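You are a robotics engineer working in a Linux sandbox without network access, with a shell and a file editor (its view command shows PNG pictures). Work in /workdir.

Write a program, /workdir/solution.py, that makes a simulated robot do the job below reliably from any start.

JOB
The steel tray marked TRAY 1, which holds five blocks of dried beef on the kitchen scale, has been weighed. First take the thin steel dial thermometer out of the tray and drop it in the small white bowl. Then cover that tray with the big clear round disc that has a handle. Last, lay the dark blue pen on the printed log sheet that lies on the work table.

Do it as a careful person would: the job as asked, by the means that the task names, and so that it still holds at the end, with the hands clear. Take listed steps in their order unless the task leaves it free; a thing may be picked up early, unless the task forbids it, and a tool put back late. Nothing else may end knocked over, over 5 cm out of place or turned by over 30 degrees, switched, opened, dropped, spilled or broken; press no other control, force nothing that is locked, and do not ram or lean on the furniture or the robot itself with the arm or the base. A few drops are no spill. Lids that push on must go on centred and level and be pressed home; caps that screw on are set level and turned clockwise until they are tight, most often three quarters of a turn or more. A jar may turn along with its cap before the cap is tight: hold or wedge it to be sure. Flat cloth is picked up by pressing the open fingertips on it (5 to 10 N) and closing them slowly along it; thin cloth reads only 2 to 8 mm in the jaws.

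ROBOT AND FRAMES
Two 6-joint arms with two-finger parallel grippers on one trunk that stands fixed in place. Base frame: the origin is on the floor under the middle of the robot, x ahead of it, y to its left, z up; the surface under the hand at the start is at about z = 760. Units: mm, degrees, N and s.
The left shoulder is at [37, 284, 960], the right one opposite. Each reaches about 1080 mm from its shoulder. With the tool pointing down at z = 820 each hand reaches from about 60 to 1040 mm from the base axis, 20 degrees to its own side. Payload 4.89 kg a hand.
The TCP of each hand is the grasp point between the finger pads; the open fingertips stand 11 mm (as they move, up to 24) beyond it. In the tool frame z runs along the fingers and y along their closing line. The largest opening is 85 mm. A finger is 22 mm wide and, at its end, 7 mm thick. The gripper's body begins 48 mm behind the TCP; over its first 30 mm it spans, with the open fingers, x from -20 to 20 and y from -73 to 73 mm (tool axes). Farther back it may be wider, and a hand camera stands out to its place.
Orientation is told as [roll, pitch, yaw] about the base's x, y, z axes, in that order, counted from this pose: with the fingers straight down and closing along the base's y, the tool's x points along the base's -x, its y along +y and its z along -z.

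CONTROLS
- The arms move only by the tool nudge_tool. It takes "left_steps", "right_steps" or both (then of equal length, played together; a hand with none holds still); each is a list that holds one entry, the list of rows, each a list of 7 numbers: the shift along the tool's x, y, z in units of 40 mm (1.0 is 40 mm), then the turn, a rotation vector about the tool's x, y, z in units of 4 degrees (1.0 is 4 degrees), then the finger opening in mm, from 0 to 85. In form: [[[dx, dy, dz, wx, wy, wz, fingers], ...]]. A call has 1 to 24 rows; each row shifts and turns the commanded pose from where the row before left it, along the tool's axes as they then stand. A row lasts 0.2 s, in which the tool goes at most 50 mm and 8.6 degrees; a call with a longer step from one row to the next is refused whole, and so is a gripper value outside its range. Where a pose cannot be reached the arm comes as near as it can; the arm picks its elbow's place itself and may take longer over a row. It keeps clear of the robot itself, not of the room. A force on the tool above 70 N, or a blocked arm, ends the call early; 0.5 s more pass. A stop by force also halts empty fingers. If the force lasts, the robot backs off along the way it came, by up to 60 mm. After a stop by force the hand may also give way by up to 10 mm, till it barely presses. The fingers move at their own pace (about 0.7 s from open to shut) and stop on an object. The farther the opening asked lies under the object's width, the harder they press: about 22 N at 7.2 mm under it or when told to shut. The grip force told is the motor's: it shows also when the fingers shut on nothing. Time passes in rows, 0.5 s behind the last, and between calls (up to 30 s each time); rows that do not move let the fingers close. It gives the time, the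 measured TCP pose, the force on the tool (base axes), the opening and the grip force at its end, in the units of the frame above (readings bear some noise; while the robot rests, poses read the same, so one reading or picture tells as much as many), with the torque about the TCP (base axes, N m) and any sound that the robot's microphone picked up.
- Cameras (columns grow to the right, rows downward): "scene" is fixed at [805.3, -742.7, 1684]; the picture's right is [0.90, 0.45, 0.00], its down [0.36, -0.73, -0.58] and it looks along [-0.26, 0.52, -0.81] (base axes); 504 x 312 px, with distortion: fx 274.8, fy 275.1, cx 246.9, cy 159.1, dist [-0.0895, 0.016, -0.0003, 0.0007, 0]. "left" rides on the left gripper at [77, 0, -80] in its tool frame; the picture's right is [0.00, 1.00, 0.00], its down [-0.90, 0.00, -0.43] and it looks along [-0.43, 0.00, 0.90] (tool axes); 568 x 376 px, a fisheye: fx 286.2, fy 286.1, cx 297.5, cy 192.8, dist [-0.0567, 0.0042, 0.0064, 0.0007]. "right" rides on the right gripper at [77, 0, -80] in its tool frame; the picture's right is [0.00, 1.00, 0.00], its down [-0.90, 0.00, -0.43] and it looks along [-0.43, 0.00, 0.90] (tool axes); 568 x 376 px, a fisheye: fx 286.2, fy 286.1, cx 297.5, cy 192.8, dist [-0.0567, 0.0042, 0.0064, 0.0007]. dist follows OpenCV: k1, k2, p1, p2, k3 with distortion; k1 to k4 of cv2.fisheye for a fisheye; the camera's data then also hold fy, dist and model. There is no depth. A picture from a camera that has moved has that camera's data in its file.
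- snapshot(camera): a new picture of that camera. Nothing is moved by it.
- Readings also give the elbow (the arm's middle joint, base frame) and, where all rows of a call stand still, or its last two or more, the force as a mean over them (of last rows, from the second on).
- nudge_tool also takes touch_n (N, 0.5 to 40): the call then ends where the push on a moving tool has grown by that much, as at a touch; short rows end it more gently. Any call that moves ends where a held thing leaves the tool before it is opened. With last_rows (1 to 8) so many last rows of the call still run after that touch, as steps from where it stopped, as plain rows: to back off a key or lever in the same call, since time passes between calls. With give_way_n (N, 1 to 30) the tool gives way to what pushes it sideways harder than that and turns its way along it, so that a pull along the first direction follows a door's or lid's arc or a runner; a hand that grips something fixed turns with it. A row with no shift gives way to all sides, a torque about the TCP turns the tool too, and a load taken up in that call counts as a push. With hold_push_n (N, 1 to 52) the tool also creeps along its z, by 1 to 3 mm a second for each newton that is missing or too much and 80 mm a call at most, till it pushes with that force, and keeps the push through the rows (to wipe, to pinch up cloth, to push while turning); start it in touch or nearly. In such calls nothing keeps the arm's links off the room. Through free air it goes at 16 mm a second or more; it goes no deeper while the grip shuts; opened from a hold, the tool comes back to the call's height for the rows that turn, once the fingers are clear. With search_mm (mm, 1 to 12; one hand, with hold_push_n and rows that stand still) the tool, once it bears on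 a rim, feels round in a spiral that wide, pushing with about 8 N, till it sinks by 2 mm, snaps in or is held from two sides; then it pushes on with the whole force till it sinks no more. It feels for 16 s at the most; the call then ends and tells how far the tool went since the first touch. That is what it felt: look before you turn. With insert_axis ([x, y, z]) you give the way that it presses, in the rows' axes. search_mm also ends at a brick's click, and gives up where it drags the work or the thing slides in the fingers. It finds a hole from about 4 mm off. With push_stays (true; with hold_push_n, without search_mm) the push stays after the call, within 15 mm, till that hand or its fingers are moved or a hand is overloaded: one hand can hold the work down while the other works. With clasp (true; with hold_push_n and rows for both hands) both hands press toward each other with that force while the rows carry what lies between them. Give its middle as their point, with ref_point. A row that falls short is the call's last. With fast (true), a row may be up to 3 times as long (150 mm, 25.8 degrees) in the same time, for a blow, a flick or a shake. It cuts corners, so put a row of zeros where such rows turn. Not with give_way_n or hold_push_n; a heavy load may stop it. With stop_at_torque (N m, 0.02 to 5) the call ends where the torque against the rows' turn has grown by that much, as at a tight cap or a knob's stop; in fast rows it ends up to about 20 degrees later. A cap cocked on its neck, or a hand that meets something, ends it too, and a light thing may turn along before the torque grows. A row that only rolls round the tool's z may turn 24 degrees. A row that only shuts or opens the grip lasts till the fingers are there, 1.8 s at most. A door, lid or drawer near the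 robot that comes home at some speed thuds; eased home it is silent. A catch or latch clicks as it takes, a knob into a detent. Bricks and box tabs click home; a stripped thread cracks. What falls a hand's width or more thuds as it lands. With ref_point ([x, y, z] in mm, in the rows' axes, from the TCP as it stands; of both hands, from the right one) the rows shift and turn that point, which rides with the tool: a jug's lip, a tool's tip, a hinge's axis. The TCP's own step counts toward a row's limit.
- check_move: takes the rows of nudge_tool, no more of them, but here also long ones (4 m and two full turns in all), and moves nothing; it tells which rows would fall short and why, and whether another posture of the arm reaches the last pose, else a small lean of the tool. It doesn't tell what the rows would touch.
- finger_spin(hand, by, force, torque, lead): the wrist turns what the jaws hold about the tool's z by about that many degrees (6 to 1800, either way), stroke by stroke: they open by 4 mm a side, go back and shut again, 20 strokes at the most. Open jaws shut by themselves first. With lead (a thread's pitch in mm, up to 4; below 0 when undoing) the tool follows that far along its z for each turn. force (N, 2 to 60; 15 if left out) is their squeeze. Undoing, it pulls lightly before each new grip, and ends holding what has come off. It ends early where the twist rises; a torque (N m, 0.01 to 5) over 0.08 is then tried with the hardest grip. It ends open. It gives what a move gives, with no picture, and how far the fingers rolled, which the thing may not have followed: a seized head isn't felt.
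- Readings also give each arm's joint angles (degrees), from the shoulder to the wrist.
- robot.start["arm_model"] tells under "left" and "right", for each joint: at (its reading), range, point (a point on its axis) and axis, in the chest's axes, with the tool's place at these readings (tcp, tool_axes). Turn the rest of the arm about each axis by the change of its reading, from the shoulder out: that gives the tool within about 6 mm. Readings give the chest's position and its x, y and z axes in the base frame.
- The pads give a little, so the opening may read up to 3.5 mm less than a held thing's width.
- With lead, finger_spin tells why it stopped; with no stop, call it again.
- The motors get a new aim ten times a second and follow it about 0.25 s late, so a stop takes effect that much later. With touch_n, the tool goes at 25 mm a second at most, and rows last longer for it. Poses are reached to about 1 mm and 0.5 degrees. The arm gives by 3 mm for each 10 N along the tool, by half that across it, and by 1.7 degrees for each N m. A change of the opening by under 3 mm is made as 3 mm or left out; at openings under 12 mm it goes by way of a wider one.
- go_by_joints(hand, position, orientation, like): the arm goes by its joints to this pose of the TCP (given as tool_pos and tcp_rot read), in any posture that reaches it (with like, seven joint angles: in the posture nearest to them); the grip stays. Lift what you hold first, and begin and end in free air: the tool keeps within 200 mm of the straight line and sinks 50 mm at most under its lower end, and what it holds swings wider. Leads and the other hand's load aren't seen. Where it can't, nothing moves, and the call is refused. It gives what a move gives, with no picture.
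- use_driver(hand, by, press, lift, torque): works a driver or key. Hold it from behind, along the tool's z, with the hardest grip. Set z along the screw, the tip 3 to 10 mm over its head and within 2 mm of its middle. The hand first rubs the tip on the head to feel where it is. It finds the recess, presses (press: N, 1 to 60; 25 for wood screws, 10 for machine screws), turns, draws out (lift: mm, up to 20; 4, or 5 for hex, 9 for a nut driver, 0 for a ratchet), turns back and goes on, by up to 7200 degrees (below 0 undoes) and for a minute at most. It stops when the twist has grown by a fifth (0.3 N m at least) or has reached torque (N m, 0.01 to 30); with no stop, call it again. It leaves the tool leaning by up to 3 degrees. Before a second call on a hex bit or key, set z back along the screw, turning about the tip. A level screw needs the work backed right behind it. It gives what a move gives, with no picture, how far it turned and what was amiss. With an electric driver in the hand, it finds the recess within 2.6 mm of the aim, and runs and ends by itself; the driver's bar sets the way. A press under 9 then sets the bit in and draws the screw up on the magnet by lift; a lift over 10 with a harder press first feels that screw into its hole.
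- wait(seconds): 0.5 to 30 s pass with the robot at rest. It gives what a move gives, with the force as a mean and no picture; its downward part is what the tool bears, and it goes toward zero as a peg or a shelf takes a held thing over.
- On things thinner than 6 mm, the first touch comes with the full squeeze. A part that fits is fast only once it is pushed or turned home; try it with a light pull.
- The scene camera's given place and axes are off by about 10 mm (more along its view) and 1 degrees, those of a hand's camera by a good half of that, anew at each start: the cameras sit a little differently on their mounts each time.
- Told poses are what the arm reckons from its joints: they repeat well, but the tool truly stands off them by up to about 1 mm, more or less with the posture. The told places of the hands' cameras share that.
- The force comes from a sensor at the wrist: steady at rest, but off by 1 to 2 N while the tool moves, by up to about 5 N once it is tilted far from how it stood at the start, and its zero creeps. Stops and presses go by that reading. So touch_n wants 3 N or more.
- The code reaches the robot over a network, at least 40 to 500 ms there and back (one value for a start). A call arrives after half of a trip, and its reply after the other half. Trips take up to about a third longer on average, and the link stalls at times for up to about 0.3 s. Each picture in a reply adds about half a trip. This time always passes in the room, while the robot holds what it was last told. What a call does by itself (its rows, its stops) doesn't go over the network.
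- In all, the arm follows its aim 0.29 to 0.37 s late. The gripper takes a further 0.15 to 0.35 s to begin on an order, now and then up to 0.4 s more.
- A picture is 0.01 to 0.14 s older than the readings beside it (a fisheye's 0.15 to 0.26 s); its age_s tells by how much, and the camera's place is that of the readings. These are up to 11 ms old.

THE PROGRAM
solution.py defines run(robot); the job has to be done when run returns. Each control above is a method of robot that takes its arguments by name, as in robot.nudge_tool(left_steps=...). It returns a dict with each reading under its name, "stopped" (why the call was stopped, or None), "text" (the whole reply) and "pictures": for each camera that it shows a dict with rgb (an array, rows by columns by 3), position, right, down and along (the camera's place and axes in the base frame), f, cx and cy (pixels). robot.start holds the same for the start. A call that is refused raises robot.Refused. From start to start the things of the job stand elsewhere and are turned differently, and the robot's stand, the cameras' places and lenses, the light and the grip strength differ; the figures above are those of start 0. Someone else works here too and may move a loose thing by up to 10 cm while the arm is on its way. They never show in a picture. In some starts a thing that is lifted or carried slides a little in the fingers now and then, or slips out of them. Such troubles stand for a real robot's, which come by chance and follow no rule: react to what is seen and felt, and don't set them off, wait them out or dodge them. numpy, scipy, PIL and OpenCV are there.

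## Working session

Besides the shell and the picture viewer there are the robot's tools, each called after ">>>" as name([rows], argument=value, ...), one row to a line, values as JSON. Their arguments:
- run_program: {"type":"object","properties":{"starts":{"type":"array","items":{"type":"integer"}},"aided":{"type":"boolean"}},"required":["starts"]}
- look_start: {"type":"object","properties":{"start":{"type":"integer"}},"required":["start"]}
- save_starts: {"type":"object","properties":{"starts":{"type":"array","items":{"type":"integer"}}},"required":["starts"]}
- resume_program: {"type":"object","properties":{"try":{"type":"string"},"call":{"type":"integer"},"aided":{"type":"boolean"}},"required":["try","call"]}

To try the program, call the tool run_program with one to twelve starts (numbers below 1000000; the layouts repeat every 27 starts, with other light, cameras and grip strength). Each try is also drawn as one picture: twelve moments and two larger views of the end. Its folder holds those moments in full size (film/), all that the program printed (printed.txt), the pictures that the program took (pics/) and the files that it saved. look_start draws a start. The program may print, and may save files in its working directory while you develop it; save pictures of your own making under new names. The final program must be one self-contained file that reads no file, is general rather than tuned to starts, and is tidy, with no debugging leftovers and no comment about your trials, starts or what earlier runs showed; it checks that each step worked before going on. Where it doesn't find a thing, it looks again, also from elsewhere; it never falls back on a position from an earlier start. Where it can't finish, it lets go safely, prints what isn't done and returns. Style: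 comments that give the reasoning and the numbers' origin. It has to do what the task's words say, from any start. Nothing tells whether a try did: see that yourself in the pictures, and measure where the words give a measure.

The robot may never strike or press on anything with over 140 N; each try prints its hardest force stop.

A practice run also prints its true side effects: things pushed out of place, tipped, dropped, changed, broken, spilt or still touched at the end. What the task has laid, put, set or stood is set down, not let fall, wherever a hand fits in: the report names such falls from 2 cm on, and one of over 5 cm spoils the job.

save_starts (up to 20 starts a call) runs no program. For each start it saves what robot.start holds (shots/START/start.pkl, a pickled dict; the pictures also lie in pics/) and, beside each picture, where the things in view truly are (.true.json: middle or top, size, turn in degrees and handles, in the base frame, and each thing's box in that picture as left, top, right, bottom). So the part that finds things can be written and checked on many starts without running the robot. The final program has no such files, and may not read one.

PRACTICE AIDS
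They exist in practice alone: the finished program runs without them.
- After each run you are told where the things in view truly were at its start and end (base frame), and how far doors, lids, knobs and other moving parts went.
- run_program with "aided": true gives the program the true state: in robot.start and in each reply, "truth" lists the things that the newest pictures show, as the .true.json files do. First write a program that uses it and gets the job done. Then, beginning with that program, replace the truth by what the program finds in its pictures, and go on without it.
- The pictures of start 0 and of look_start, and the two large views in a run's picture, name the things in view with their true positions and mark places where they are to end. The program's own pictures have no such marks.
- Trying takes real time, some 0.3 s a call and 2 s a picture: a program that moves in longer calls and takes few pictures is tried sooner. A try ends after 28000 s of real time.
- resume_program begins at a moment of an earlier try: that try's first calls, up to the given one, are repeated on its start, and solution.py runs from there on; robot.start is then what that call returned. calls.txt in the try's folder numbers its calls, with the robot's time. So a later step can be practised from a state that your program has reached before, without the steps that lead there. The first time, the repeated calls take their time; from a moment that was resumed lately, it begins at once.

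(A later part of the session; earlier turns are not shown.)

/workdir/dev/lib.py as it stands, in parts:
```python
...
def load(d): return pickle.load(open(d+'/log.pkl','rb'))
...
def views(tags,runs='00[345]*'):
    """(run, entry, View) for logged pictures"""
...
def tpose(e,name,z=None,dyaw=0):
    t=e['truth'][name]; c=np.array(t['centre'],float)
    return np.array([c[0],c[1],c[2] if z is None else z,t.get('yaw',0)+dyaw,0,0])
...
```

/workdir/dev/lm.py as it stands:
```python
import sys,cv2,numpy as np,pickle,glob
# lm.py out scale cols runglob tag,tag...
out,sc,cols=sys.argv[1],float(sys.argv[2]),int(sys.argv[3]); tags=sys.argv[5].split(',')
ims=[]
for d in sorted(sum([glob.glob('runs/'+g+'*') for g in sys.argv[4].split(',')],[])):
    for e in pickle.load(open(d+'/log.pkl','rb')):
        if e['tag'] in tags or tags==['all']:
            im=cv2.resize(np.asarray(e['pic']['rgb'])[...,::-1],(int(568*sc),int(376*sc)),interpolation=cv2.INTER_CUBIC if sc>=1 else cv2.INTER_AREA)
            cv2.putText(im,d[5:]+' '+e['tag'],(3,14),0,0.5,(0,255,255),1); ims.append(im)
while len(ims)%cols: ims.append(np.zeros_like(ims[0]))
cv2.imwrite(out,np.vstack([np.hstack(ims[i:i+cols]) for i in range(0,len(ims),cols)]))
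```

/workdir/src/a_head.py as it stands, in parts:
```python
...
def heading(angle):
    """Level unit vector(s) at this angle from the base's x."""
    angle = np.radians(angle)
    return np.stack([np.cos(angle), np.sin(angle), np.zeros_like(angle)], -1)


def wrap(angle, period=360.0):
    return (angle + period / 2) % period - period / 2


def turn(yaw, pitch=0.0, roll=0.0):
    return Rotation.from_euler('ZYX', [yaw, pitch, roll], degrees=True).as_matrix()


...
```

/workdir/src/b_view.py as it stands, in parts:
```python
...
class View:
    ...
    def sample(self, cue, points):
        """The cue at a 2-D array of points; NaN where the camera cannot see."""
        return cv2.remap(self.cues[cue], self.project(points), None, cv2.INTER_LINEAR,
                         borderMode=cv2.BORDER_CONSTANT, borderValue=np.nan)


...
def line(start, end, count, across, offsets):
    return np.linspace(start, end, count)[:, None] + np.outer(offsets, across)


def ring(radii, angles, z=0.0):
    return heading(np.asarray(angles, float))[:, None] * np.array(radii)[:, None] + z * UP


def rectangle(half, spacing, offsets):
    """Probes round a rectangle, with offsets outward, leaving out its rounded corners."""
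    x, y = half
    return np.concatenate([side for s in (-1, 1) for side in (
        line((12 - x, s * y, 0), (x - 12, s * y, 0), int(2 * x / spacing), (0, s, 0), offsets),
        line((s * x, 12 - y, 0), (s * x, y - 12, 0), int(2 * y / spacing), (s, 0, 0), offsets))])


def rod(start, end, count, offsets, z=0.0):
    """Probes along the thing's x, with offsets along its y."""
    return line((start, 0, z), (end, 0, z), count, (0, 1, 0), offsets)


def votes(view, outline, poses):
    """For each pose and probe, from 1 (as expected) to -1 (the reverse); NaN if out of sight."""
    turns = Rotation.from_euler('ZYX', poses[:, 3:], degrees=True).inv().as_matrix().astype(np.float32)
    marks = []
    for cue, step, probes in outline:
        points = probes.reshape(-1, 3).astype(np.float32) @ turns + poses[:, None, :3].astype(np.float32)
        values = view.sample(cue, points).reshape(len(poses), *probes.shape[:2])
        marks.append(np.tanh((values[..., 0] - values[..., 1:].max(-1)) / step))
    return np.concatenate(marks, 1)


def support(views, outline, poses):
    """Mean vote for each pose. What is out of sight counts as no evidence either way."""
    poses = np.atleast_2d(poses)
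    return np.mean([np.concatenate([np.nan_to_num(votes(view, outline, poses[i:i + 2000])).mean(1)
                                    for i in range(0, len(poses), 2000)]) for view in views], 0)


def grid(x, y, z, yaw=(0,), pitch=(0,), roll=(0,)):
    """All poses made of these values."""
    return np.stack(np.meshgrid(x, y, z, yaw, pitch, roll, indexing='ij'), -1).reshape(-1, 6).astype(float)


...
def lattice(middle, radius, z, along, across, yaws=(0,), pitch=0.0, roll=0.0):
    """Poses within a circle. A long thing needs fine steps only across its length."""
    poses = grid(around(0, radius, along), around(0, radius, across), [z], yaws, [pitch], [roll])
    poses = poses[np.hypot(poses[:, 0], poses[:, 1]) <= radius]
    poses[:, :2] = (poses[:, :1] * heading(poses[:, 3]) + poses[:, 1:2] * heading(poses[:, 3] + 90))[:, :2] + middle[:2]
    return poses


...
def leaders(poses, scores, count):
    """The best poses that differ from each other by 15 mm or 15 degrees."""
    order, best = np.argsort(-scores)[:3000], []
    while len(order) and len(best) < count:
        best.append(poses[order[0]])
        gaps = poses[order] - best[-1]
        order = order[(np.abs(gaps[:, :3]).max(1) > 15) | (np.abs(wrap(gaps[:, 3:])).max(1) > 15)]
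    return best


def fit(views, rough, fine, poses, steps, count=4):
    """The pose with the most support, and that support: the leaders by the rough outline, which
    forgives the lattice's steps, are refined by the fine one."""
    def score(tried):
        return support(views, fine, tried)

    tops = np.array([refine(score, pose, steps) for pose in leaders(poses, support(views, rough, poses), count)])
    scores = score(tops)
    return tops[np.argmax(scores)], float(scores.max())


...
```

View /workdir/view/a.png

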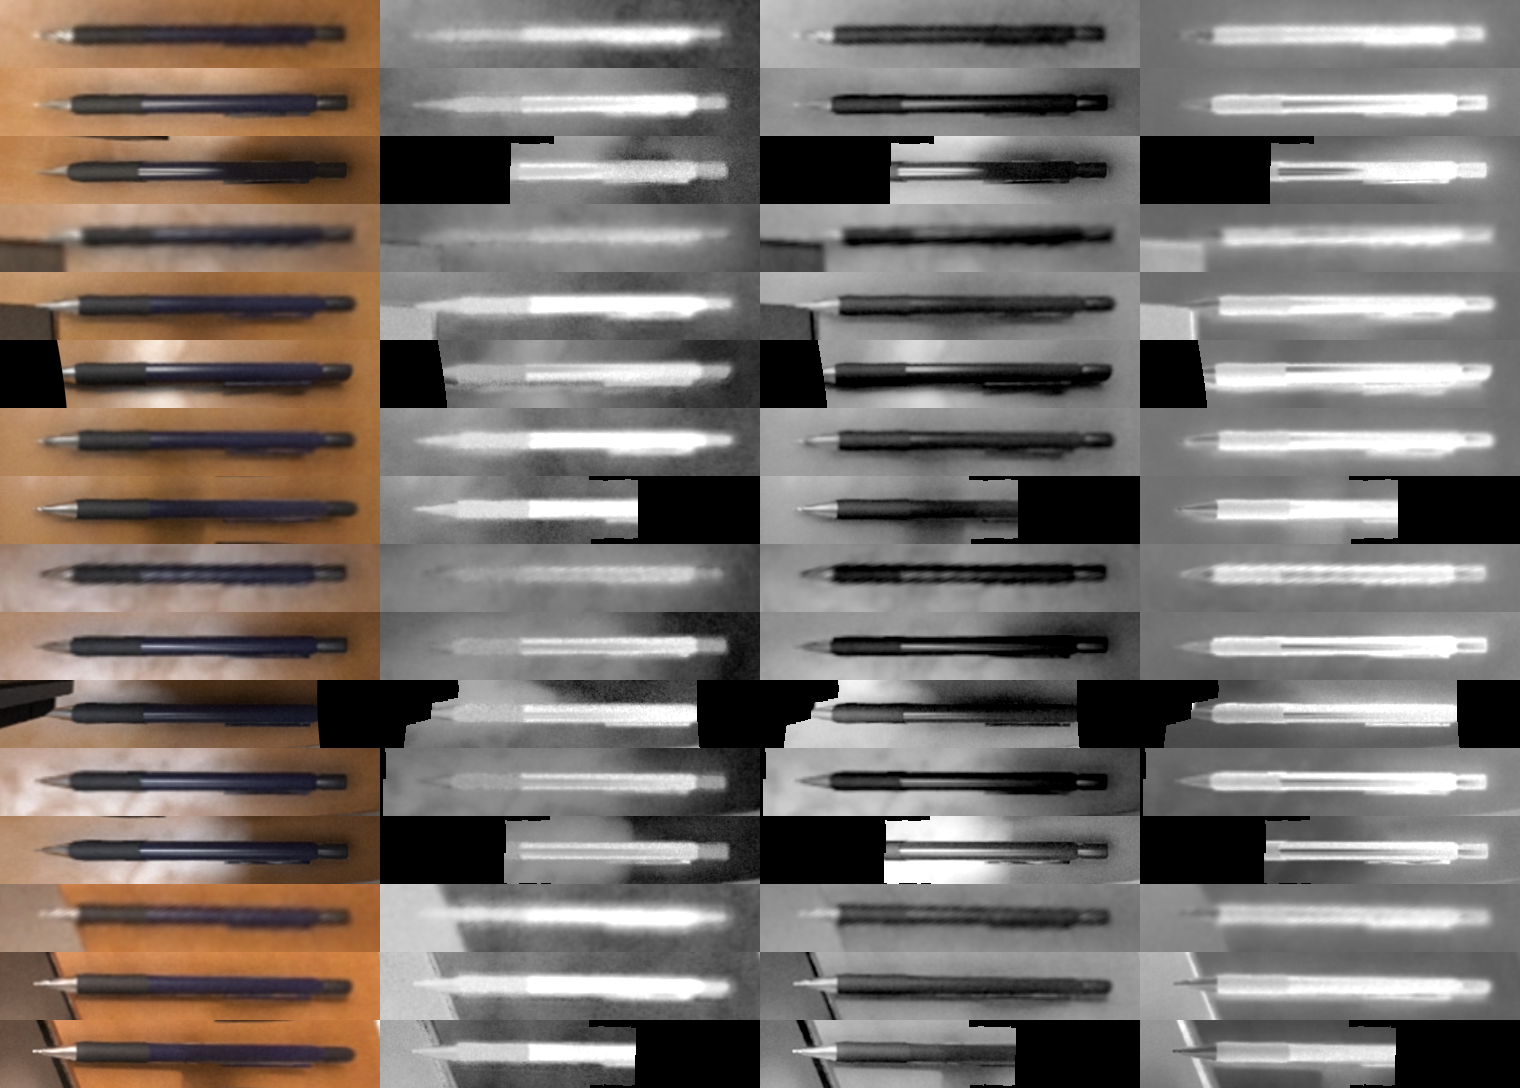

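View /workdir/view/b.png

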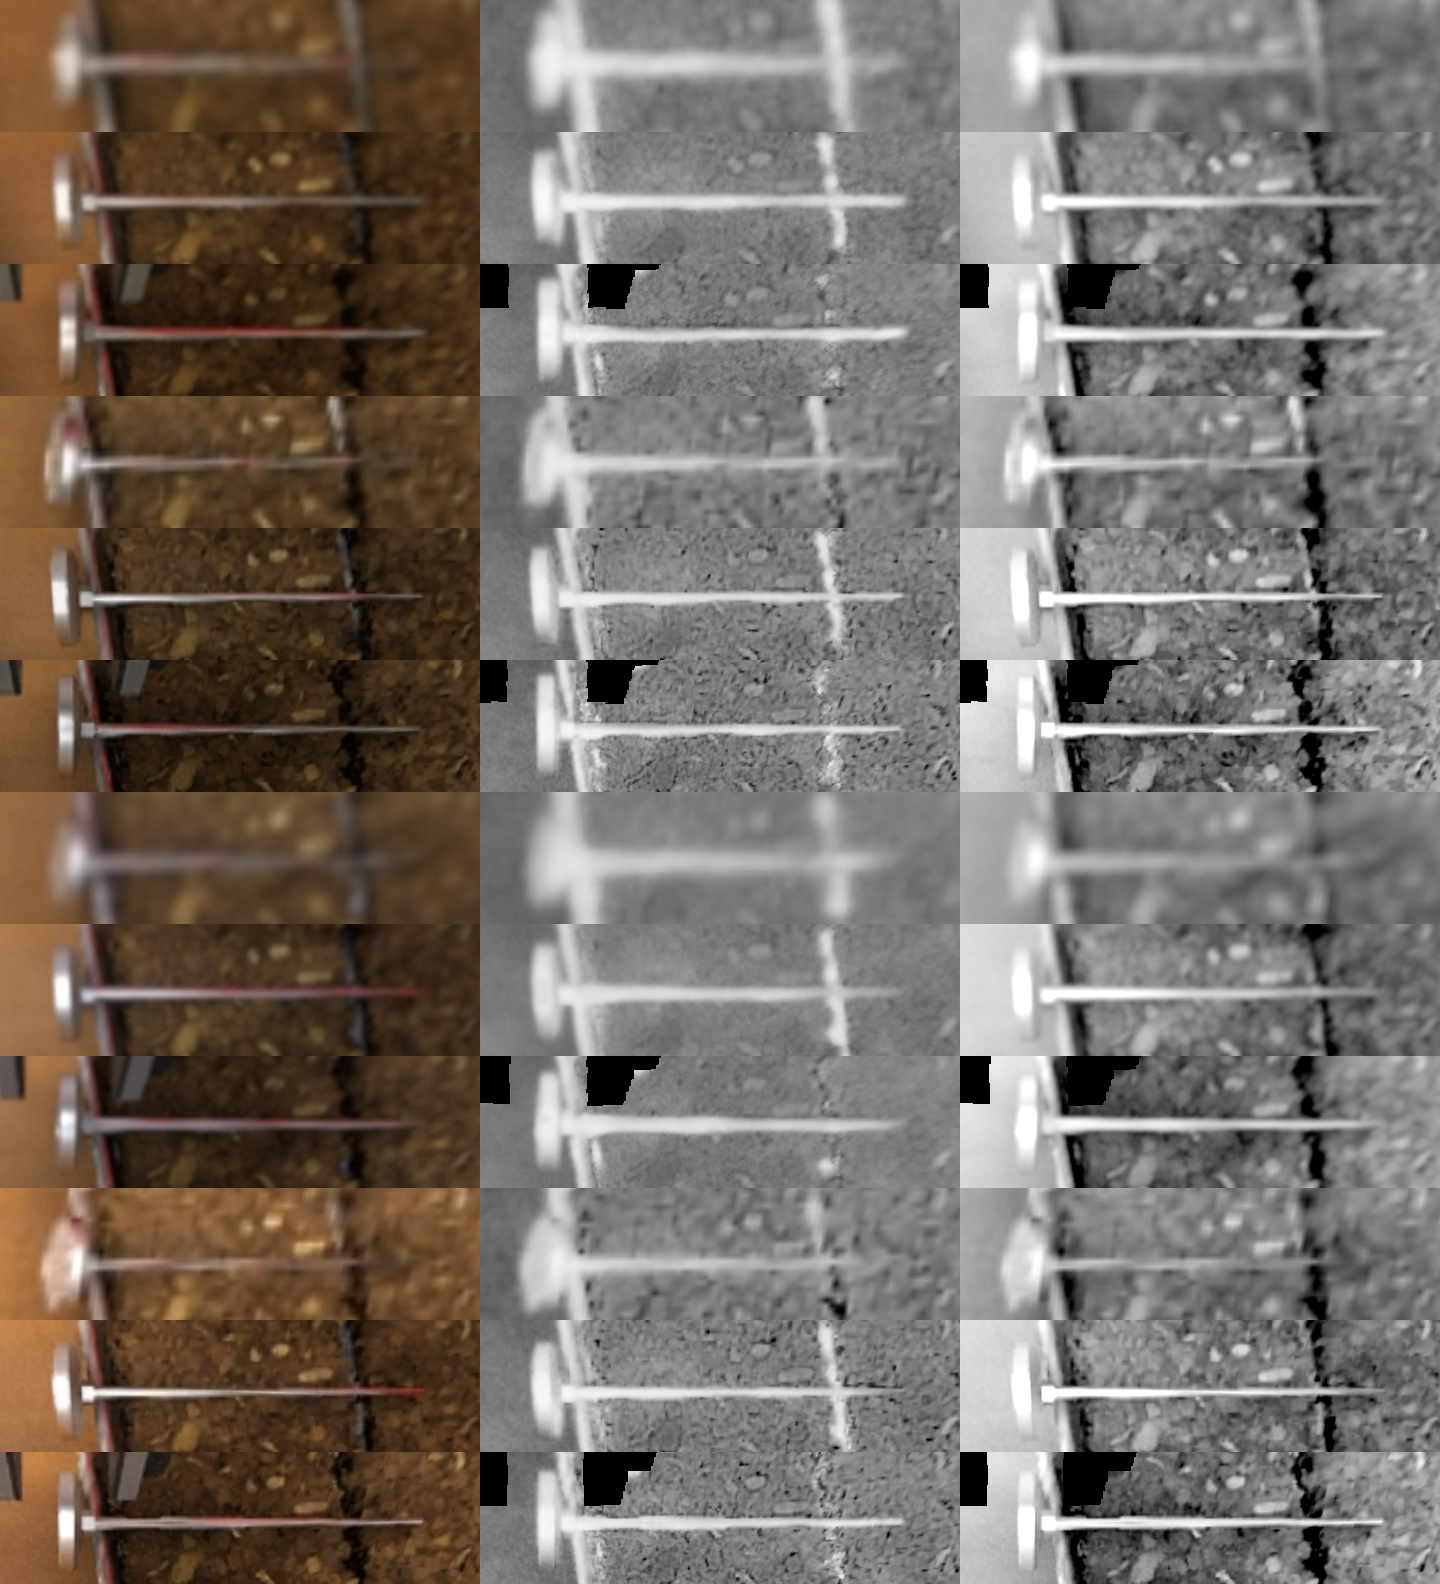

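```bash
cd /workdir; cat > src/c_find.py <<'E'


# ---------------------------------------------------------------- finding the things
# Each finder searches a circle and gives the best pose with its support, from about 0 (nothing
# there) to 1. Offsets come from the things' widths; the rough ones also span the lattice's steps.

def find_tray(views, middle, radius):
    """The steel rim, 6 mm wide: greyer than the table outside it and the beef inside it."""
    rough = [('grey', 0.25, rectangle(TRAY_HALF, 45, (-5, 14))), ('grey', 0.25, rectangle(TRAY_HALF, 45, (-5, -50)))]
    fine = [('grey', 0.25, rectangle(TRAY_HALF, 12, (-3, 4))), ('light', 0.4, rectangle(TRAY_HALF, 12, (-3, -10)))]
    poses = lattice(middle, radius, TRAY_Z, 10, 6, range(0, 180, 3))
    return fit(views, rough, fine, poses, (3, 3, 0, 1, 0, 0))


def find_bowl(views, middle, radius):
    """A white round of the rim's size. No other white thing here has that outline."""
    angles = np.arange(0, 360, 7.5)
    rough = [('white', 0.3, ring((BOWL_R - 8, BOWL_R + 14), angles[::2]))]
    fine = [('white', 0.3, ring((BOWL_R - 2.5, BOWL_R + 2.5), angles)),
            ('white', 0.3, ring((BOWL_R - 15, BOWL_R + 25), angles[::3]))]
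    return fit(views, rough, fine, lattice(middle, radius, BOWL_Z, 6, 6), (2, 2, 0, 0, 0, 0))


def find_sheet(views, middle, radius):
    """A white rectangle of the sheet's size; the tray hides one of its corners."""
    rough = [('white', 0.3, rectangle(SHEET_HALF, 30, (-12, 12)))]
    fine = [('white', 0.3, rectangle(SHEET_HALF, 10, (-3, 3)))]
    poses = lattice(middle, radius, TABLE_Z, 12, 12, range(0, 180, 5))
    return fit(views, rough, fine, poses, (4, 4, 0, 2, 0, 0), count=8)


# The pen's x runs from its steel point over a black grip (-59 to -24) to the blue barrel.
PEN_ROUGH = [('dark', 0.4, rod(-50, 68, 9, (0, -12, 12)))]
PEN = [('dark', 0.5, rod(-56, 60, 14, (-2.5, -8))), ('dark', 0.5, rod(-56, 60, 14, (2.5, 8))),
       ('dark', 0.5, rod(-56, 74, 14, (0, -11, 11))),
       ('dark', 0.5, line((-59, -1, 0), (-59, 1, 0), 3, (1, 0, 0), (4, -6))),
       ('dark', 0.5, line((PEN_HALF, -1, 0), (PEN_HALF, 1, 0), 3, (1, 0, 0), (-4, 5))),
       ('grey', 0.15, line((-50, 0, 0), (-30, 0, 0), 4, (1, 0, 0), (45, 0)))]


def find_pen(views, middle, radius):
    poses = lattice(middle, radius, TABLE_Z + PEN_R, 15, 5, range(0, 360, 4))
    return fit(views, PEN_ROUGH, PEN, poses, (3, 3, 0, 2, 0, 0), count=6)


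# The thermometer's x runs from the middle of the dial along the stem, which is 3 mm thick.
THERMOMETER_ROUGH = [('grey', 0.15, rod(20, 105, 10, (0, -7, 7))),
                     ('grey', 0.15, line((0, -8, 0), (0, 8, 0), 4, (1, 0, 0), (0, -16)))]
THERMOMETER = [('grey', 0.25, rod(16, 112, 24, (0, -4, 4))),
               ('grey', 0.25, line((0, -9, 0), (0, 9, 0), 8, (1, 0, 0), (-1, -6))),
               ('grey', 0.25, line((0, -9, 0), (0, 9, 0), 4, (1, 0, 0), (0, -14))),
               ('grey', 0.25, line((-1, 0, 0), (1, 0, 0), 2, (0, 1, 0), (DIAL_R - 3, DIAL_R + 4))),
               ('grey', 0.25, line((-1, 0, 0), (1, 0, 0), 2, (0, -1, 0), (DIAL_R - 3, DIAL_R + 4))),
               ('grey', 0.25, line((STEM_END, 0, 0), (STEM_END + 3, 0, 0), 2, (1, 0, 0), (-8, 6)))]


def find_thermometer(views, middle, radius, rests):
    """`rests` are the heights of the dial and the slopes of the stem that are to be tried."""
    poses = np.concatenate([lattice(middle, radius, z, 5, 2.5, np.arange(0, 360, 2.5), slope) for z, slope in rests])
    return fit(views, THERMOMETER_ROUGH, THERMOMETER, poses, (1.5, 1.5, 0, 1, 0, 0), count=8)


# The disc's x runs along its handle, from the middle of its underside. Of the disc itself only
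# the dark seal round its edge shows, and four white clips on that, at 45 degrees to the handle.
SEAL_ANGLES = np.arange(0, 360, 5)
SEAL = [('dark', 0.25, ring((DISC_R - 2, DISC_R - 9, DISC_R + 6), SEAL_ANGLES, DISC_T - 1))]
CLIPS = [('white', 0.3, ring((DISC_R - 7, DISC_R - 22), np.add.outer((45, 135, 225, 315), (-2, 0, 2)).ravel(), DISC_T + 1))]
HANDLE = [('white', 0.15, rod(6 - BAR_HALF, BAR_HALF - 6, 12, (0, -8, 8), BAR_Z))]


def find_disc(views, middle, radius, z=TABLE_Z):
    poses = lattice(middle, radius, z, 3, 3)
    pose, _ = fit(views, [(*SEAL[0][:2], SEAL[0][2][::2])], SEAL, poses, (1.5, 1.5, 0, 0, 0, 0))
    turned = grid(*pose[:3, None], range(0, 180, 2))
    return fit(views, CLIPS + HANDLE, SEAL + CLIPS + HANDLE, turned, (1, 1, 0, 1, 0, 0))
E
cat > dev/t_find.py <<'E'
exec(open('/workdir/dev/lib.py').read())
what=sys.argv[1]; tags=sys.argv[2]; runs=sys.argv[3] if len(sys.argv)>3 else '00[345]*'
out={}
for d,e,v in views(tags,runs):
    t0=time.time(); T=e['truth']; extra=''
    if what=='tray': tp=tpose(e,'steel tray',817); p,s=find_tray([v],np.array([850,80]),200); per=180
    if what=='bowl': tp=tpose(e,'small bowl',828); p,s=find_bowl([v],np.array([800,-330]),350); per=1e-9
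    if what=='sheet':
        tp=tpose(e,'batch log sheet',760); c=np.array(T['batch log sheet']['own_corners']); tp[:2]=c[:,:2].mean(0); tp[3]=np.degrees(np.arctan2(*(c[1]-c[0])[1::-1])); p,s=find_sheet([v],np.array([760,300]),250); per=180
    if what=='pen': tp=tpose(e,'ballpoint pen',765); p,s=find_pen([v],np.array([600,150]),350); per=360
    if what=='disc':
        tp=tpose(e,'clear baffle disc'); z=T['clear baffle disc']['foot_top_z'][0]; p,s=find_disc([v],np.array([460,-220] if z<770 else [870,80]),300 if z<770 else 150,z); per=180
        extra='seal %.2f clips %.2f handle %.2f other %.2f'%(*[support([v],o,p)[0] for o in(SEAL,CLIPS,HANDLE)],support([v],HANDLE,p+[0,0,0,90,0,0])[0])
    if what=='th':
        tp=tpose(e,'dial thermometer',819,90); tp[:3]-=58*heading(tp[3]); p,s=find_thermometer([v],tp[:2]+[33,21],120,[(819,0)]); per=360
    out.setdefault(e['tag'],[]).append('%s:(%.0f,%.0f,%.0f|%.2f)'%(d[9:],*((p-tp)[:3]@turn(tp[3] if what in('pen','th') else 0))[:2],wrap(p[3]-tp[3],per),s)+(' ['+extra+']' if extra and '-v' in sys.argv else ''))
for k,o in out.items(): print(what,k,' '.join(o))
print('%.1fs'%(time.time()-t0))
E
(python dev/t_find.py tray trayview,penview,disc7,disc6,bowlview; python dev/t_find.py bowl bowlview,bowl1,bowl2,bowl3,th1,penview;  python dev/t_find.py sheet trayview,penview,penview2,pen5,pen6,bowlview) > /tmp/o1 2>&1 &
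(python dev/t_find.py pen penview,penview2,pen1,pen2,pen6,bowlview,trayview; python dev/t_find.py disc discview,disc1,disc2,disc7,bowlview,penview; python dev/t_find.py th bowlview,trayview,th1,th2,th5,bowl3) > /tmp/o2 2>&1; wait; cat /tmp/o1 /tmp/o2
```

```text
tray bowlview 1:(0,-1,-0|0.64) 2:(-2,-3,0|0.61) 3:(-1,-5,-0|0.66) 5:(-3,-5,-0|0.61) 7:(-2,-1,-0|0.61) 8:(-4,-4,-0|0.63) 9:(2,-4,0|0.64)
tray trayview 1:(-3,-0,-0|0.74) 2:(-1,-4,-0|0.71) 3:(2,-2,0|0.70) 5:(-0,-2,0|0.73) 7:(-0,1,-0|0.71) 8:(-1,-1,0|0.72) 9:(1,-1,0|0.71)
tray penview 1:(-6,-1,0|0.43) 2:(-6,-6,0|0.33) 3:(-10,-1,4|0.21) 5:(-3,-3,0|0.36) 7:(-1,-1,1|0.37) 8:(-1,-0,0|0.39) 9:(-5,4,1|0.42)
tray disc6 1:(-3,-4,-1|0.19) 2:(-2,1,0|0.27) 3:(-2,1,1|0.29) 5:(-12,-101,0|0.20) 7:(-6,-35,-1|0.23) 8:(-2,2,1|0.26) 9:(-15,-119,0|0.20)
tray disc7 1:(-3,-1,0|0.71) 2:(-1,-4,0|0.71) 3:(1,-2,0|0.68) 5:(-1,-1,0|0.70) 7:(-1,-0,0|0.69) 8:(-1,-1,0|0.70) 9:(-1,1,0|0.70)
0.7s
bowl bowlview 1:(1,-0,-0|0.96) 2:(2,-2,-0|0.94) 3:(-0,-2,0|0.99) 5:(-3,-3,0|0.95) 7:(0,0,0|0.53) 8:(-4,-1,0|0.99) 9:(3,-3,0|0.95)
bowl penview 1:(-4,-2,-0|0.86) 2:(-4,-10,-0|0.85) 3:(4,-5,0|0.75) 5:(-2,-5,0|0.84) 7:(0,-0,0|0.87) 8:(1,-2,0|0.65) 9:(-4,4,0|0.81)
bowl th1 1:(-0,1,-0|0.91) 2:(0,0,-0|0.46) 3:(-2,-1,0|0.77) 5:(-0,-1,0|0.61) 7:(130,122,0|0.16) 8:(-3,0,0|0.92) 9:(0,-3,0|0.75)
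bowl bowl1 1:(-1,-1,-0|0.59) 2:(-1,1,-0|0.56) 3:(-2,1,0|0.57) 5:(-2,-0,0|0.55) 7:(-0,0,0|0.56) 8:(-1,-0,0|0.56) 9:(-2,0,0|0.60)
bowl bowl2 1:(-2,-1,-0|0.46) 2:(2,-1,-0|0.42) 3:(-2,2,0|0.48) 5:(-2,1,0|0.45) 7:(-0,1,0|0.46) 8:(-2,1,0|0.43) 9:(-2,-2,0|0.42)
bowl bowl3 1:(-0,0,-0|0.97) 2:(-2,0,-0|0.89) 3:(-1,-2,0|0.97) 5:(-4,-1,0|0.87) 7:(-0,-1,0|0.84) 8:(-4,-0,0|0.85) 9:(-0,-1,0|0.99)
0.0s
sheet bowlview 1:(101,-186,82|0.40) 2:(149,-47,-7|0.40) 3:(144,-52,-9|0.46) 5:(92,-185,83|0.39) 7:(96,-181,83|0.36) 8:(139,-46,-8|0.41) 9:(147,-46,-9|0.42)
sheet trayview 1:(2,-0,-1|0.75) 2:(4,-5,-0|0.74) 3:(2,-1,-0|0.70) 5:(2,-1,-1|0.69) 7:(2,0,-1|0.70) 8:(-2,-1,-1|0.72) 9:(-1,-0,-0|0.70)
sheet penview 1:(0,-2,-1|0.70) 2:(-2,-6,-1|0.73) 3:(4,-0,0|0.71) 5:(2,-1,0|0.73) 7:(3,0,0|0.72) 8:(2,1,0|0.71) 9:(-2,3,1|0.73)
sheet penview2 1:(-1,-1,-0|0.70) 2:(-1,-5,-1|0.72) 3:(4,-0,0|0.71) 5:(1,0,0|0.74) 7:(2,-1,-1|0.72) 8:(0,1,1|0.72) 9:(1,4,1|0.73)
sheet pen5 1:(-6,99,0|0.31) 2:(-2,-2,-0|0.39) 3:(0,-2,-1|0.40) 5:(2,-16,1|0.32) 7:(-2,75,-1|0.31) 8:(35,-88,88|0.25) 9:(-5,91,-0|0.32)
sheet pen6 1:(-2,0,-0|0.75) 2:(-1,-3,-0|0.73) 3:(3,-2,0|0.73) 5:(2,-1,-0|0.73) 7:(-0,1,-0|0.75) 8:(1,-1,-1|0.74) 9:(1,1,0|0.74)
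0.2s
pen bowlview 1:(-146,-265,21|0.65) 2:(24,-0,178|0.84) 3:(172,-102,81|0.76) 5:(-150,-259,7|0.67) 7:(-144,-154,-15|0.62) 8:(119,-224,63|0.75) 9:(274,192,174|0.73)
pen trayview 1:(176,-155,-160|0.67) 2:(259,79,138|0.68) 3:(248,-150,-11|0.71) 5:(214,-233,-174|0.76) 7:(-106,-160,164|0.80) 8:(141,-381,-28|0.70) 9:(-62,234,-6|0.71)
pen penview 1:(1,0,-0|0.97) 2:(4,-3,-1|0.93) 3:(4,-0,-1|0.94) 5:(2,-1,1|0.93) 7:(1,-3,-1|0.95) 8:(3,-1,1|0.96) 9:(-1,-1,0|0.95)
pen penview2 1:(1,0,-0|0.97) 2:(1,-2,-1|0.93) 3:(5,-1,-1|0.95) 5:(3,-0,1|0.94) 7:(2,-4,0|0.95) 8:(1,-1,1|0.96) 9:(-1,1,-0|0.96)
pen pen1 1:(2,2,0|0.95) 2:(2,-1,-1|0.94) 3:(3,-0,-0|0.98) 3:(4,-0,0|0.98) 5:(2,1,-0|0.92) 7:(0,-1,-0|0.96) 7:(2,-2,0|0.97) 8:(5,0,0|0.98) 9:(-0,1,-0|0.93) 9:(1,2,0|0.94)
pen pen2 1:(36,0,180|0.75) 2:(-1,0,-1|0.71) 3:(2,1,-1|0.98) 3:(-18,-0,-1|0.75) 5:(32,-2,-180|0.73) 7:(1,-2,0|0.87) 7:(22,-1,-179|0.77) 8:(-71,-11,68|0.77) 9:(17,1,179|0.76) 9:(-18,2,-0|0.74)
pen pen6 1:(1,0,0|0.99) 2:(2,0,-0|0.97) 3:(0,3,1|0.96) 5:(3,-1,0|0.99) 7:(2,-1,-1|0.99) 8:(1,-1,0|0.98) 9:(0,2,1|0.96)
1.3s
disc disc1 0:(-3,0,1|0.54) 1:(-2,1,1|0.62) 1:(-1,1,-2|0.57) 2:(-1,-1,-1|0.71) 3:(0,-0,0|0.74) 5:(-1,-1,0|0.67) 7:(0,1,1|0.66) 8:(-1,0,2|0.71) 8:(-0,0,-0|0.62) 9:(-1,1,-0|0.70)
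disc disc2 0:(-6,-8,-84|0.25) 1:(-5,3,0|0.31) 1:(3,1,0|0.27) 2:(-2,-0,-0|0.49) 3:(-0,0,-0|0.51) 5:(0,1,-0|0.46) 7:(1,1,-1|0.31) 8:(-1,0,1|0.45) 8:(-0,1,2|0.42) 9:(-1,1,2|0.48)
disc bowlview 1:(2,-0,30|0.15) 2:(54,220,-89|0.11) 3:(160,277,-79|0.08) 5:(161,214,-74|0.07) 7:(133,-336,66|0.04) 8:(88,-397,40|0.06) 9:(138,94,35|0.06)
disc penview 1:(-3,3,-1|0.53) 2:(-4,-2,-2|0.41) 3:(3,3,-0|0.44) 5:(-1,1,-1|0.45) 7:(2,4,-89|0.31) 8:(3,2,0|0.38) 9:(-1,4,-0|0.53)
disc discview 1:(-2,0,0|0.86) 2:(-4,-1,0|0.81) 3:(2,-3,-1|0.81) 5:(-0,-0,-0|0.82) 7:(2,-2,1|0.70) 8:(0,-2,0|0.70) 9:(0,-2,0|0.86)
disc disc7 1:(-2,-1,1|0.56) 2:(-1,-2,-2|0.61) 3:(1,-1,2|0.62) 5:(-1,-0,1|0.60) 7:(0,-0,-2|0.54) 8:(-1,0,0|0.61) 9:(-1,0,2|0.63)
0.1s
th bowlview 1:(-0,-1,-0|0.70) 2:(-2,-1,0|0.63) 3:(7,1,79|0.78) 5:(-5,3,-0|0.65) 7:(-2,2,-0|0.61) 8:(9,4,80|0.76) 9:(7,-2,80|0.75)
th trayview 1:(-14,3,-0|0.64) 2:(-14,2,-1|0.65) 3:(-13,-3,0|0.61) 5:(-13,0,0|0.70) 7:(-8,1,-0|0.64) 8:(-9,-1,0|0.76) 9:(-13,-2,-0|0.67)
th th1 1:(-0,1,0|0.90) 2:(-0,1,0|0.88) 3:(9,3,79|0.70) 5:(-1,2,-0|0.89) 7:(-0,1,0|0.82) 8:(-2,2,0|0.86) 9:(-3,-1,1|0.87)
th th2 1:(9,2,80|0.68) 2:(10,3,-1|0.63) 3:(0,1,-0|0.92) 5:(1,1,0|0.92) 7:(2,0,0|0.90) 8:(10,3,-1|0.71) 9:(10,2,-1|0.70)
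th th5 1:(2,-24,-1|0.61) 2:(133,-24,179|0.59) 3:(-0,-25,-1|0.62) 5:(44,-24,-0|0.57) 7:(4,-24,-0|0.52) 8:(-1,-22,-0|0.62) 9:(9,-28,1|0.56)
th bowl3 1:(45,138,174|0.54) 2:(99,47,-133|0.31) 3:(119,52,-172|0.32) 5:(42,64,-91|0.33) 7:(96,68,-120|0.32) 8:(-40,22,-13|0.33) 9:(107,43,64|0.35)
2.0s
```

```bash
cd /workdir; python - <<'E'
s=open('/workdir/src/b_view.py').read()
a=s.index('def votes('); b=s.index('def grid(')
s=s[:a]+'''def votes(view, outline, poses):
    """For each mark, pose and probe, from 1 (as expected) to -1 (the reverse); NaN if out of sight."""
    turns = Rotation.from_euler('ZYX', poses[:, 3:], degrees=True).inv().as_matrix().astype(np.float32)
    for cue, step, probes in outline:
        points = probes.reshape(-1, 3).astype(np.float32) @ turns + poses[:, None, :3].astype(np.float32)
        values = view.sample(cue, points).reshape(len(poses), *probes.shape[:2])
        yield np.tanh((values[..., 0] - values[..., 1:].max(-1)) / step)


def support(views, outline, poses):
    """Mean vote for each pose, every mark weighing the same. What is out of sight votes 0."""
    poses = np.atleast_2d(poses)
    return np.concatenate([
        np.mean([np.nan_to_num(mark).mean(1) for view in views for mark in votes(view, outline, poses[i:i + 2000])], 0)
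        for i in range(0, len(poses), 2000)])


'''+s[b:]
s=s.replace('by 15 mm or 15 degrees','by 8 mm or 8 degrees').replace('> 15) |','> 8) |').replace('.max(1) > 15)]','.max(1) > 8)]').replace('steps, count=4)','steps, count=16)')
open('/workdir/src/b_view.py','w').write(s)
s=open('/workdir/src/c_find.py').read()
s=s.replace(', count=8)',')').replace(', count=6)',')')
a=s.index("PEN_ROUGH ="); b=s.index('def find_pen')
s=s[:a]+'''PEN_ROUGH = [('dark', 0.4, rod(-50, 68, 6, (0, -12, 12))), ('grey', 0.3, rod(-10, 55, 3, (0, -12, 12)))]
PEN = [('dark', 0.5, np.concatenate([rod(-56, 60, 14, (s * 2.5, s * 8)) for s in (-1, 1)])),
       ('dark', 0.5, rod(-56, 74, 14, (0, -11, 11))),
       ('dark', 0.5, np.concatenate([end(-59, -1, (-4, 6)), end(PEN_HALF, 1, (-4, 5))])),
       ('grey', 0.1, line((-50, 0, 0), (-30, 0, 0), 4, (1, 0, 0), (60, 0)))]


'''+s[b:]
a=s.index("THERMOMETER_ROUGH ="); b=s.index('def find_thermometer')
s=s[:a]+'''THERMOMETER_ROUGH = [('grey', 0.15, rod(20, 105, 7, (0, -7, 7))),
                     ('grey', 0.15, line((0, -8, 0), (0, 8, 0), 2, (1, 0, 0), (0, -16))),
                     ('grey', 0.15, np.array([[(95, 0, 0), (135, 0, 0)], [(0, 0, 0), (-2, 24, 0)], [(0, 0, 0), (-2, -24, 0)]]))]
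THERMOMETER = [('grey', 0.25, rod(16, 60, 12, (0, -4, 4))),
               ('grey', 0.25, rod(64, 110, 12, (0, -4, 4))),
               ('grey', 0.25, np.concatenate([line((0, -9, 0), (0, 9, 0), 6, (1, 0, 0), (-1, back)) for back in (-6, -14)])),
               ('grey', 0.25, np.concatenate([rod(-1, 1, 2, (s * (DIAL_R - 4), s * (DIAL_R + 4))) for s in (-1, 1)])),
               ('grey', 0.2, line((STEM_END, 0, 0), (STEM_END + 6, 0, 0), 4, (1, 0, 0), (-12, 3)))]


'''+s[b:]
s=s.replace("SEAL + CLIPS + HANDLE, turned","2 * SEAL + CLIPS + HANDLE, turned")
open('/workdir/src/c_find.py','w').write(s)
s=open('/workdir/src/b_view.py').read()
s=s.replace('''def votes(''','''def end(x, outward, offsets):
    """Probes over a rod's end, with offsets outward."""
    return line((x, -1, 0), (x, 1, 0), 3, (outward, 0, 0), offsets)


def votes(''')
open('/workdir/src/b_view.py','w').write(s)
E
(python dev/t_find.py th bowlview,trayview,th1,th2,th5,bowl3 ) > /tmp/o1 2>&1 &
(python dev/t_find.py pen penview,penview2,pen1,pen2,pen6,bowlview,trayview,disc7,th1; python dev/t_find.py disc discview,disc1,disc2,disc7,bowlview,penview,trayview) > /tmp/o2 2>&1; wait; cat /tmp/o1 /tmp/o2
```

```text
th bowlview 1:(0,-1,0|0.75) 2:(-2,-1,0|0.68) 3:(8,1,80|0.80) 5:(-4,3,-0|0.67) 7:(-1,2,-0|0.67) 8:(8,4,80|0.79) 9:(8,-2,81|0.75)
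th trayview 1:(-7,3,0|0.68) 2:(-8,2,-1|0.69) 3:(-8,-2,-0|0.64) 5:(-7,1,-0|0.76) 7:(-1,2,-1|0.67) 8:(-8,-1,0|0.77) 9:(105,-3,179|0.70)
th th1 1:(-1,1,0|0.92) 2:(-1,1,0|0.91) 3:(-1,1,-0|0.92) 5:(-2,2,0|0.92) 7:(-1,1,-0|0.83) 8:(-1,2,0|0.87) 9:(-1,-0,0|0.89)
th th2 1:(-0,2,0|0.93) 2:(-1,0,0|0.90) 3:(-1,1,0|0.93) 5:(1,1,0|0.93) 7:(-0,1,0|0.90) 8:(1,1,0|0.93) 9:(-1,0,0|0.91)
th th5 1:(1,-26,1|0.55) 2:(42,-22,-2|0.57) 3:(0,-26,0|0.56) 5:(41,-24,-0|0.56) 7:(4,-25,1|0.51) 8:(-1,-22,0|0.63) 9:(2,-27,0|0.62)
th bowl3 1:(45,138,174|0.58) 2:(107,20,153|0.41) 3:(79,-43,75|0.41) 5:(10,58,-67|0.33) 7:(96,63,-76|0.41) 8:(9,71,-106|0.40) 9:(115,11,137|0.37)
1.9s
pen bowlview 1:(-164,-271,21|0.69) 2:(7,1,-3|0.78) 3:(169,-122,82|0.80) 5:(-150,-258,8|0.72) 7:(-146,-153,-16|0.70) 8:(88,-281,-120|0.80) 9:(295,189,175|0.75)
pen trayview 1:(-53,-303,107|0.68) 2:(244,90,-43|0.71) 3:(255,-38,169|0.64) 5:(-177,-275,-176|0.71) 7:(-181,-156,161|0.73) 8:(76,-339,-120|0.69) 9:(322,272,82|0.76)
pen penview 1:(0,0,0|0.98) 2:(3,-2,-2|0.95) 3:(4,-0,-0|0.96) 5:(2,-1,1|0.95) 7:(3,-3,-0|0.96) 8:(2,-1,1|0.97) 9:(-1,-1,1|0.96)
pen th1 1:(28,-326,-67|0.72) 2:(254,156,47|0.71) 3:(312,18,-8|0.86) 5:(22,-361,-82|0.80) 7:(-155,-278,75|0.80) 8:(184,-364,153|0.82) 9:(277,297,83|0.78)
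pen disc7 1:(-188,-291,-164|0.61) 2:(240,90,140|0.69) 3:(181,-150,81|0.64) 5:(-207,-280,9|0.65) 7:(-183,-157,161|0.66) 8:(173,-279,151|0.59) 9:(299,201,176|0.67)
pen penview2 1:(1,0,-0|0.98) 2:(3,-2,-2|0.95) 3:(5,-1,-0|0.96) 5:(2,-0,1|0.96) 7:(-1,-4,-0|0.96) 8:(1,-1,2|0.97) 9:(-2,2,-0|0.96)
pen pen1 1:(2,2,-0|0.96) 2:(1,-1,0|0.95) 3:(2,-0,0|0.98) 3:(1,1,-1|0.98) 5:(4,-2,0|0.94) 7:(1,-2,-0|0.97) 7:(1,-2,0|0.97) 8:(3,1,-1|0.98) 9:(-0,2,0|0.95) 9:(-1,2,0|0.95)
pen pen2 1:(22,-1,-179|0.75) 2:(-1,0,-1|0.72) 3:(4,1,-1|0.99) 3:(-1,0,-2|0.73) 5:(14,-3,178|0.68) 7:(2,-2,1|0.81) 7:(24,-1,-0|0.66) 8:(2,0,-1|0.70) 9:(16,1,180|0.75) 9:(-1,2,0|0.72)
pen pen6 1:(1,0,1|0.99) 2:(20,0,179|0.97) 3:(2,4,0|0.96) 5:(3,-1,1|0.99) 7:(3,-0,-0|0.99) 8:(1,-1,-0|0.98) 9:(-1,3,0|0.96)
1.5s
disc disc1 0:(-3,0,1|0.60) 1:(-2,1,1|0.70) 1:(-1,1,-2|0.67) 2:(-1,-1,-1|0.77) 3:(0,-0,0|0.79) 5:(-1,-1,0|0.73) 7:(0,1,1|0.73) 8:(-1,0,2|0.70) 8:(-0,-1,0|0.69) 9:(-1,1,-0|0.75)
disc disc2 0:(-6,-5,2|0.43) 1:(-5,3,0|0.44) 1:(3,1,0|0.39) 2:(-2,-0,-0|0.56) 3:(-0,0,-0|0.57) 5:(0,1,-0|0.53) 7:(1,1,-1|0.43) 8:(-1,0,1|0.41) 8:(-0,1,2|0.47) 9:(-1,1,2|0.56)
disc bowlview 1:(3,0,28|0.12) 2:(54,220,-89|0.11) 3:(50,-233,-56|0.08) 5:(151,126,43|0.08) 7:(279,-257,60|0.05) 8:(87,-398,-49|0.08) 9:(138,95,35|0.09)
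disc trayview 1:(-2,4,82|0.14) 2:(228,206,-26|0.06) 3:(4,5,11|0.03) 5:(207,153,8|0.09) 7:(247,165,60|0.10) 8:(207,157,-40|0.10) 9:(5,5,-8|0.04)
disc penview 1:(-4,2,-1|0.58) 2:(-5,-3,-1|0.40) 3:(3,2,-2|0.47) 5:(-2,1,0|0.48) 7:(2,4,-89|0.28) 8:(3,2,0|0.34) 9:(-1,3,-0|0.58)
disc discview 1:(-2,0,0|0.90) 2:(-4,-1,0|0.76) 3:(2,-3,-1|0.80) 5:(-0,-0,-0|0.78) 7:(2,-2,1|0.71) 8:(0,-2,0|0.75) 9:(0,-2,0|0.89)
disc disc7 1:(-2,-0,1|0.69) 2:(-0,-3,-1|0.72) 3:(1,-1,2|0.72) 5:(0,0,0|0.69) 7:(0,-0,-2|0.66) 8:(-1,0,0|0.70) 9:(-1,0,2|0.70)
0.2s
```

```bash
cd /workdir; python - <<'E'
exec(open('dev/lib.py').read())
for n in (0,5):
    s=pickle.load(open('shots/%d/start.pkl'%n,'rb'))
    print([k for k in s], s['chest position'])
    for h in('left','right'):
        if n==0 or h=='left': print(h,s['arm_model'][h])
E
python dev/lm.py view/a.png 0.75 4 004,005 bowl3,bowl1
```

```text
['stopped', 'text', 'time', 'left_tool_pos', 'left_tcp_rot', 'left_contact_force', 'left_torque', 'left_grip_width', 'left_grip_force', 'left_joint angles', 'left_elbow', 'right_tool_pos', 'right_tcp_rot', 'right_contact_force', 'right_torque', 'right_grip_width', 'right_grip_force', 'right_joint angles', 'right_elbow', 'chest position', 'chest axes', 'pictures', 'arm_model'] [-0.1, 0.1, 959.8]
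left {'at': [9.59, 12.63, 0.0, 89.82, 101.97, 90.03, 9.57], 'range': [[-170.0, 170.0], [-95.0, 112.0], [0.0, 0.0], [2.0, 164.0], [-66.0, 273.0], [-170.0, 170.0], [-175.0, 175.0]], 'point': [[60.0, 420.0, 0.0], [37.0, 283.9, 0.0], [37.0, 283.9, 0.0], [150.5, 397.6, 414.7], [527.9, 333.8, 330.2], [506.7, 208.6, 330.2], [604.5, 192.1, 229.4]], 'axis': [[0.0, 0.0, -1.0], [0.1666, 0.986, 0.0], [0.0, 0.0, 0.0], [0.1666, 0.986, 0.0], [-0.1666, -0.986, 0.0], [0.986, -0.1666, -0.0084], [0.0082, -0.0019, 1.0]], 'slides': [False, False, False, False, False, False, False], 'tcp': [603.4, 192.4, 87.3], 'tool_axes': [[-1.0, 0.0004, 0.0082], [0.0004, 1.0, 0.0019], [-0.0082, 0.0019, -1.0]]}
right {'at': [0.05, -0.46, 0.0, 93.71, 93.23, 90.01, 0.04], 'range': [[-170.0, 170.0], [-95.0, 112.0], [0.0, 0.0], [2.0, 164.0], [-66.0, 273.0], [-170.0, 170.0], [-175.0, 175.0]], 'point': [[60.0, -420.0, 0.0], [59.9, -282.0, 0.0], [59.9, -282.0, 0.0], [56.6, -413.0, 425.0], [447.9, -412.7, 402.8], [447.8, -285.7, 402.8], [547.8, -285.6, 302.7]], 'axis': [[0.0, 0.0, 1.0], [-0.0008, 1.0, 0.0], [0.0, 0.0, 0.0], [-0.0008, 1.0, 0.0], [0.0008, -1.0, 0.0], [-1.0, -0.0008, 0.0004], [-0.0004, -0.0002, -1.0]], 'slides': [False, False, False, False, False, False, False], 'tcp': [547.7, -285.7, 160.7], 'tool_axes': [[-1.0, -0.0001, 0.0004], [-0.0001, 1.0, -0.0002], [-0.0004, -0.0002, -1.0]]}
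['stopped', 'text', 'time', 'left_tool_pos', 'left_tcp_rot', 'left_contact_force', 'left_torque', 'left_grip_width', 'left_grip_force', 'left_joint angles', 'left_elbow', 'right_tool_pos', 'right_tcp_rot', 'right_contact_force', 'right_torque', 'right_grip_width', 'right_grip_force', 'right_joint angles', 'right_elbow', 'chest position', 'chest axes', 'pictures', 'arm_model'] [0.1, 0.2, 960.0]
left {'at': [10.13, 0.58, 0.0, 95.52, 96.26, 90.1, 10.14], 'range': [[-170.0, 170.0], [-95.0, 112.0], [0.0, 0.0], [2.0, 164.0], [-66.0, 273.0], [-170.0, 170.0], [-175.0, 175.0]], 'point': [[60.0, 420.0, 0.0], [35.7, 284.1, 0.0], [35.7, 284.1, 0.0], [63.0, 412.3, 425.0], [446.7, 343.8, 383.3], [424.4, 218.8, 383.3], [523.1, 201.3, 283.6]], 'axis': [[0.0, 0.0, -1.0], [0.1758, 0.9844, 0.0], [0.0, 0.0, 0.0], [0.1758, 0.9844, 0.0], [-0.1758, -0.9844, 0.0], [0.9844, -0.1758, 0.0028], [-0.003, -0.0012, 1.0]], 'slides': [False, False, False, False, False, False, False], 'tcp': [523.6, 201.5, 141.6], 'tool_axes': [[-1.0, -0.0002, -0.003], [-0.0002, 1.0, 0.0012], [0.003, 0.0012, -1.0]]}
```

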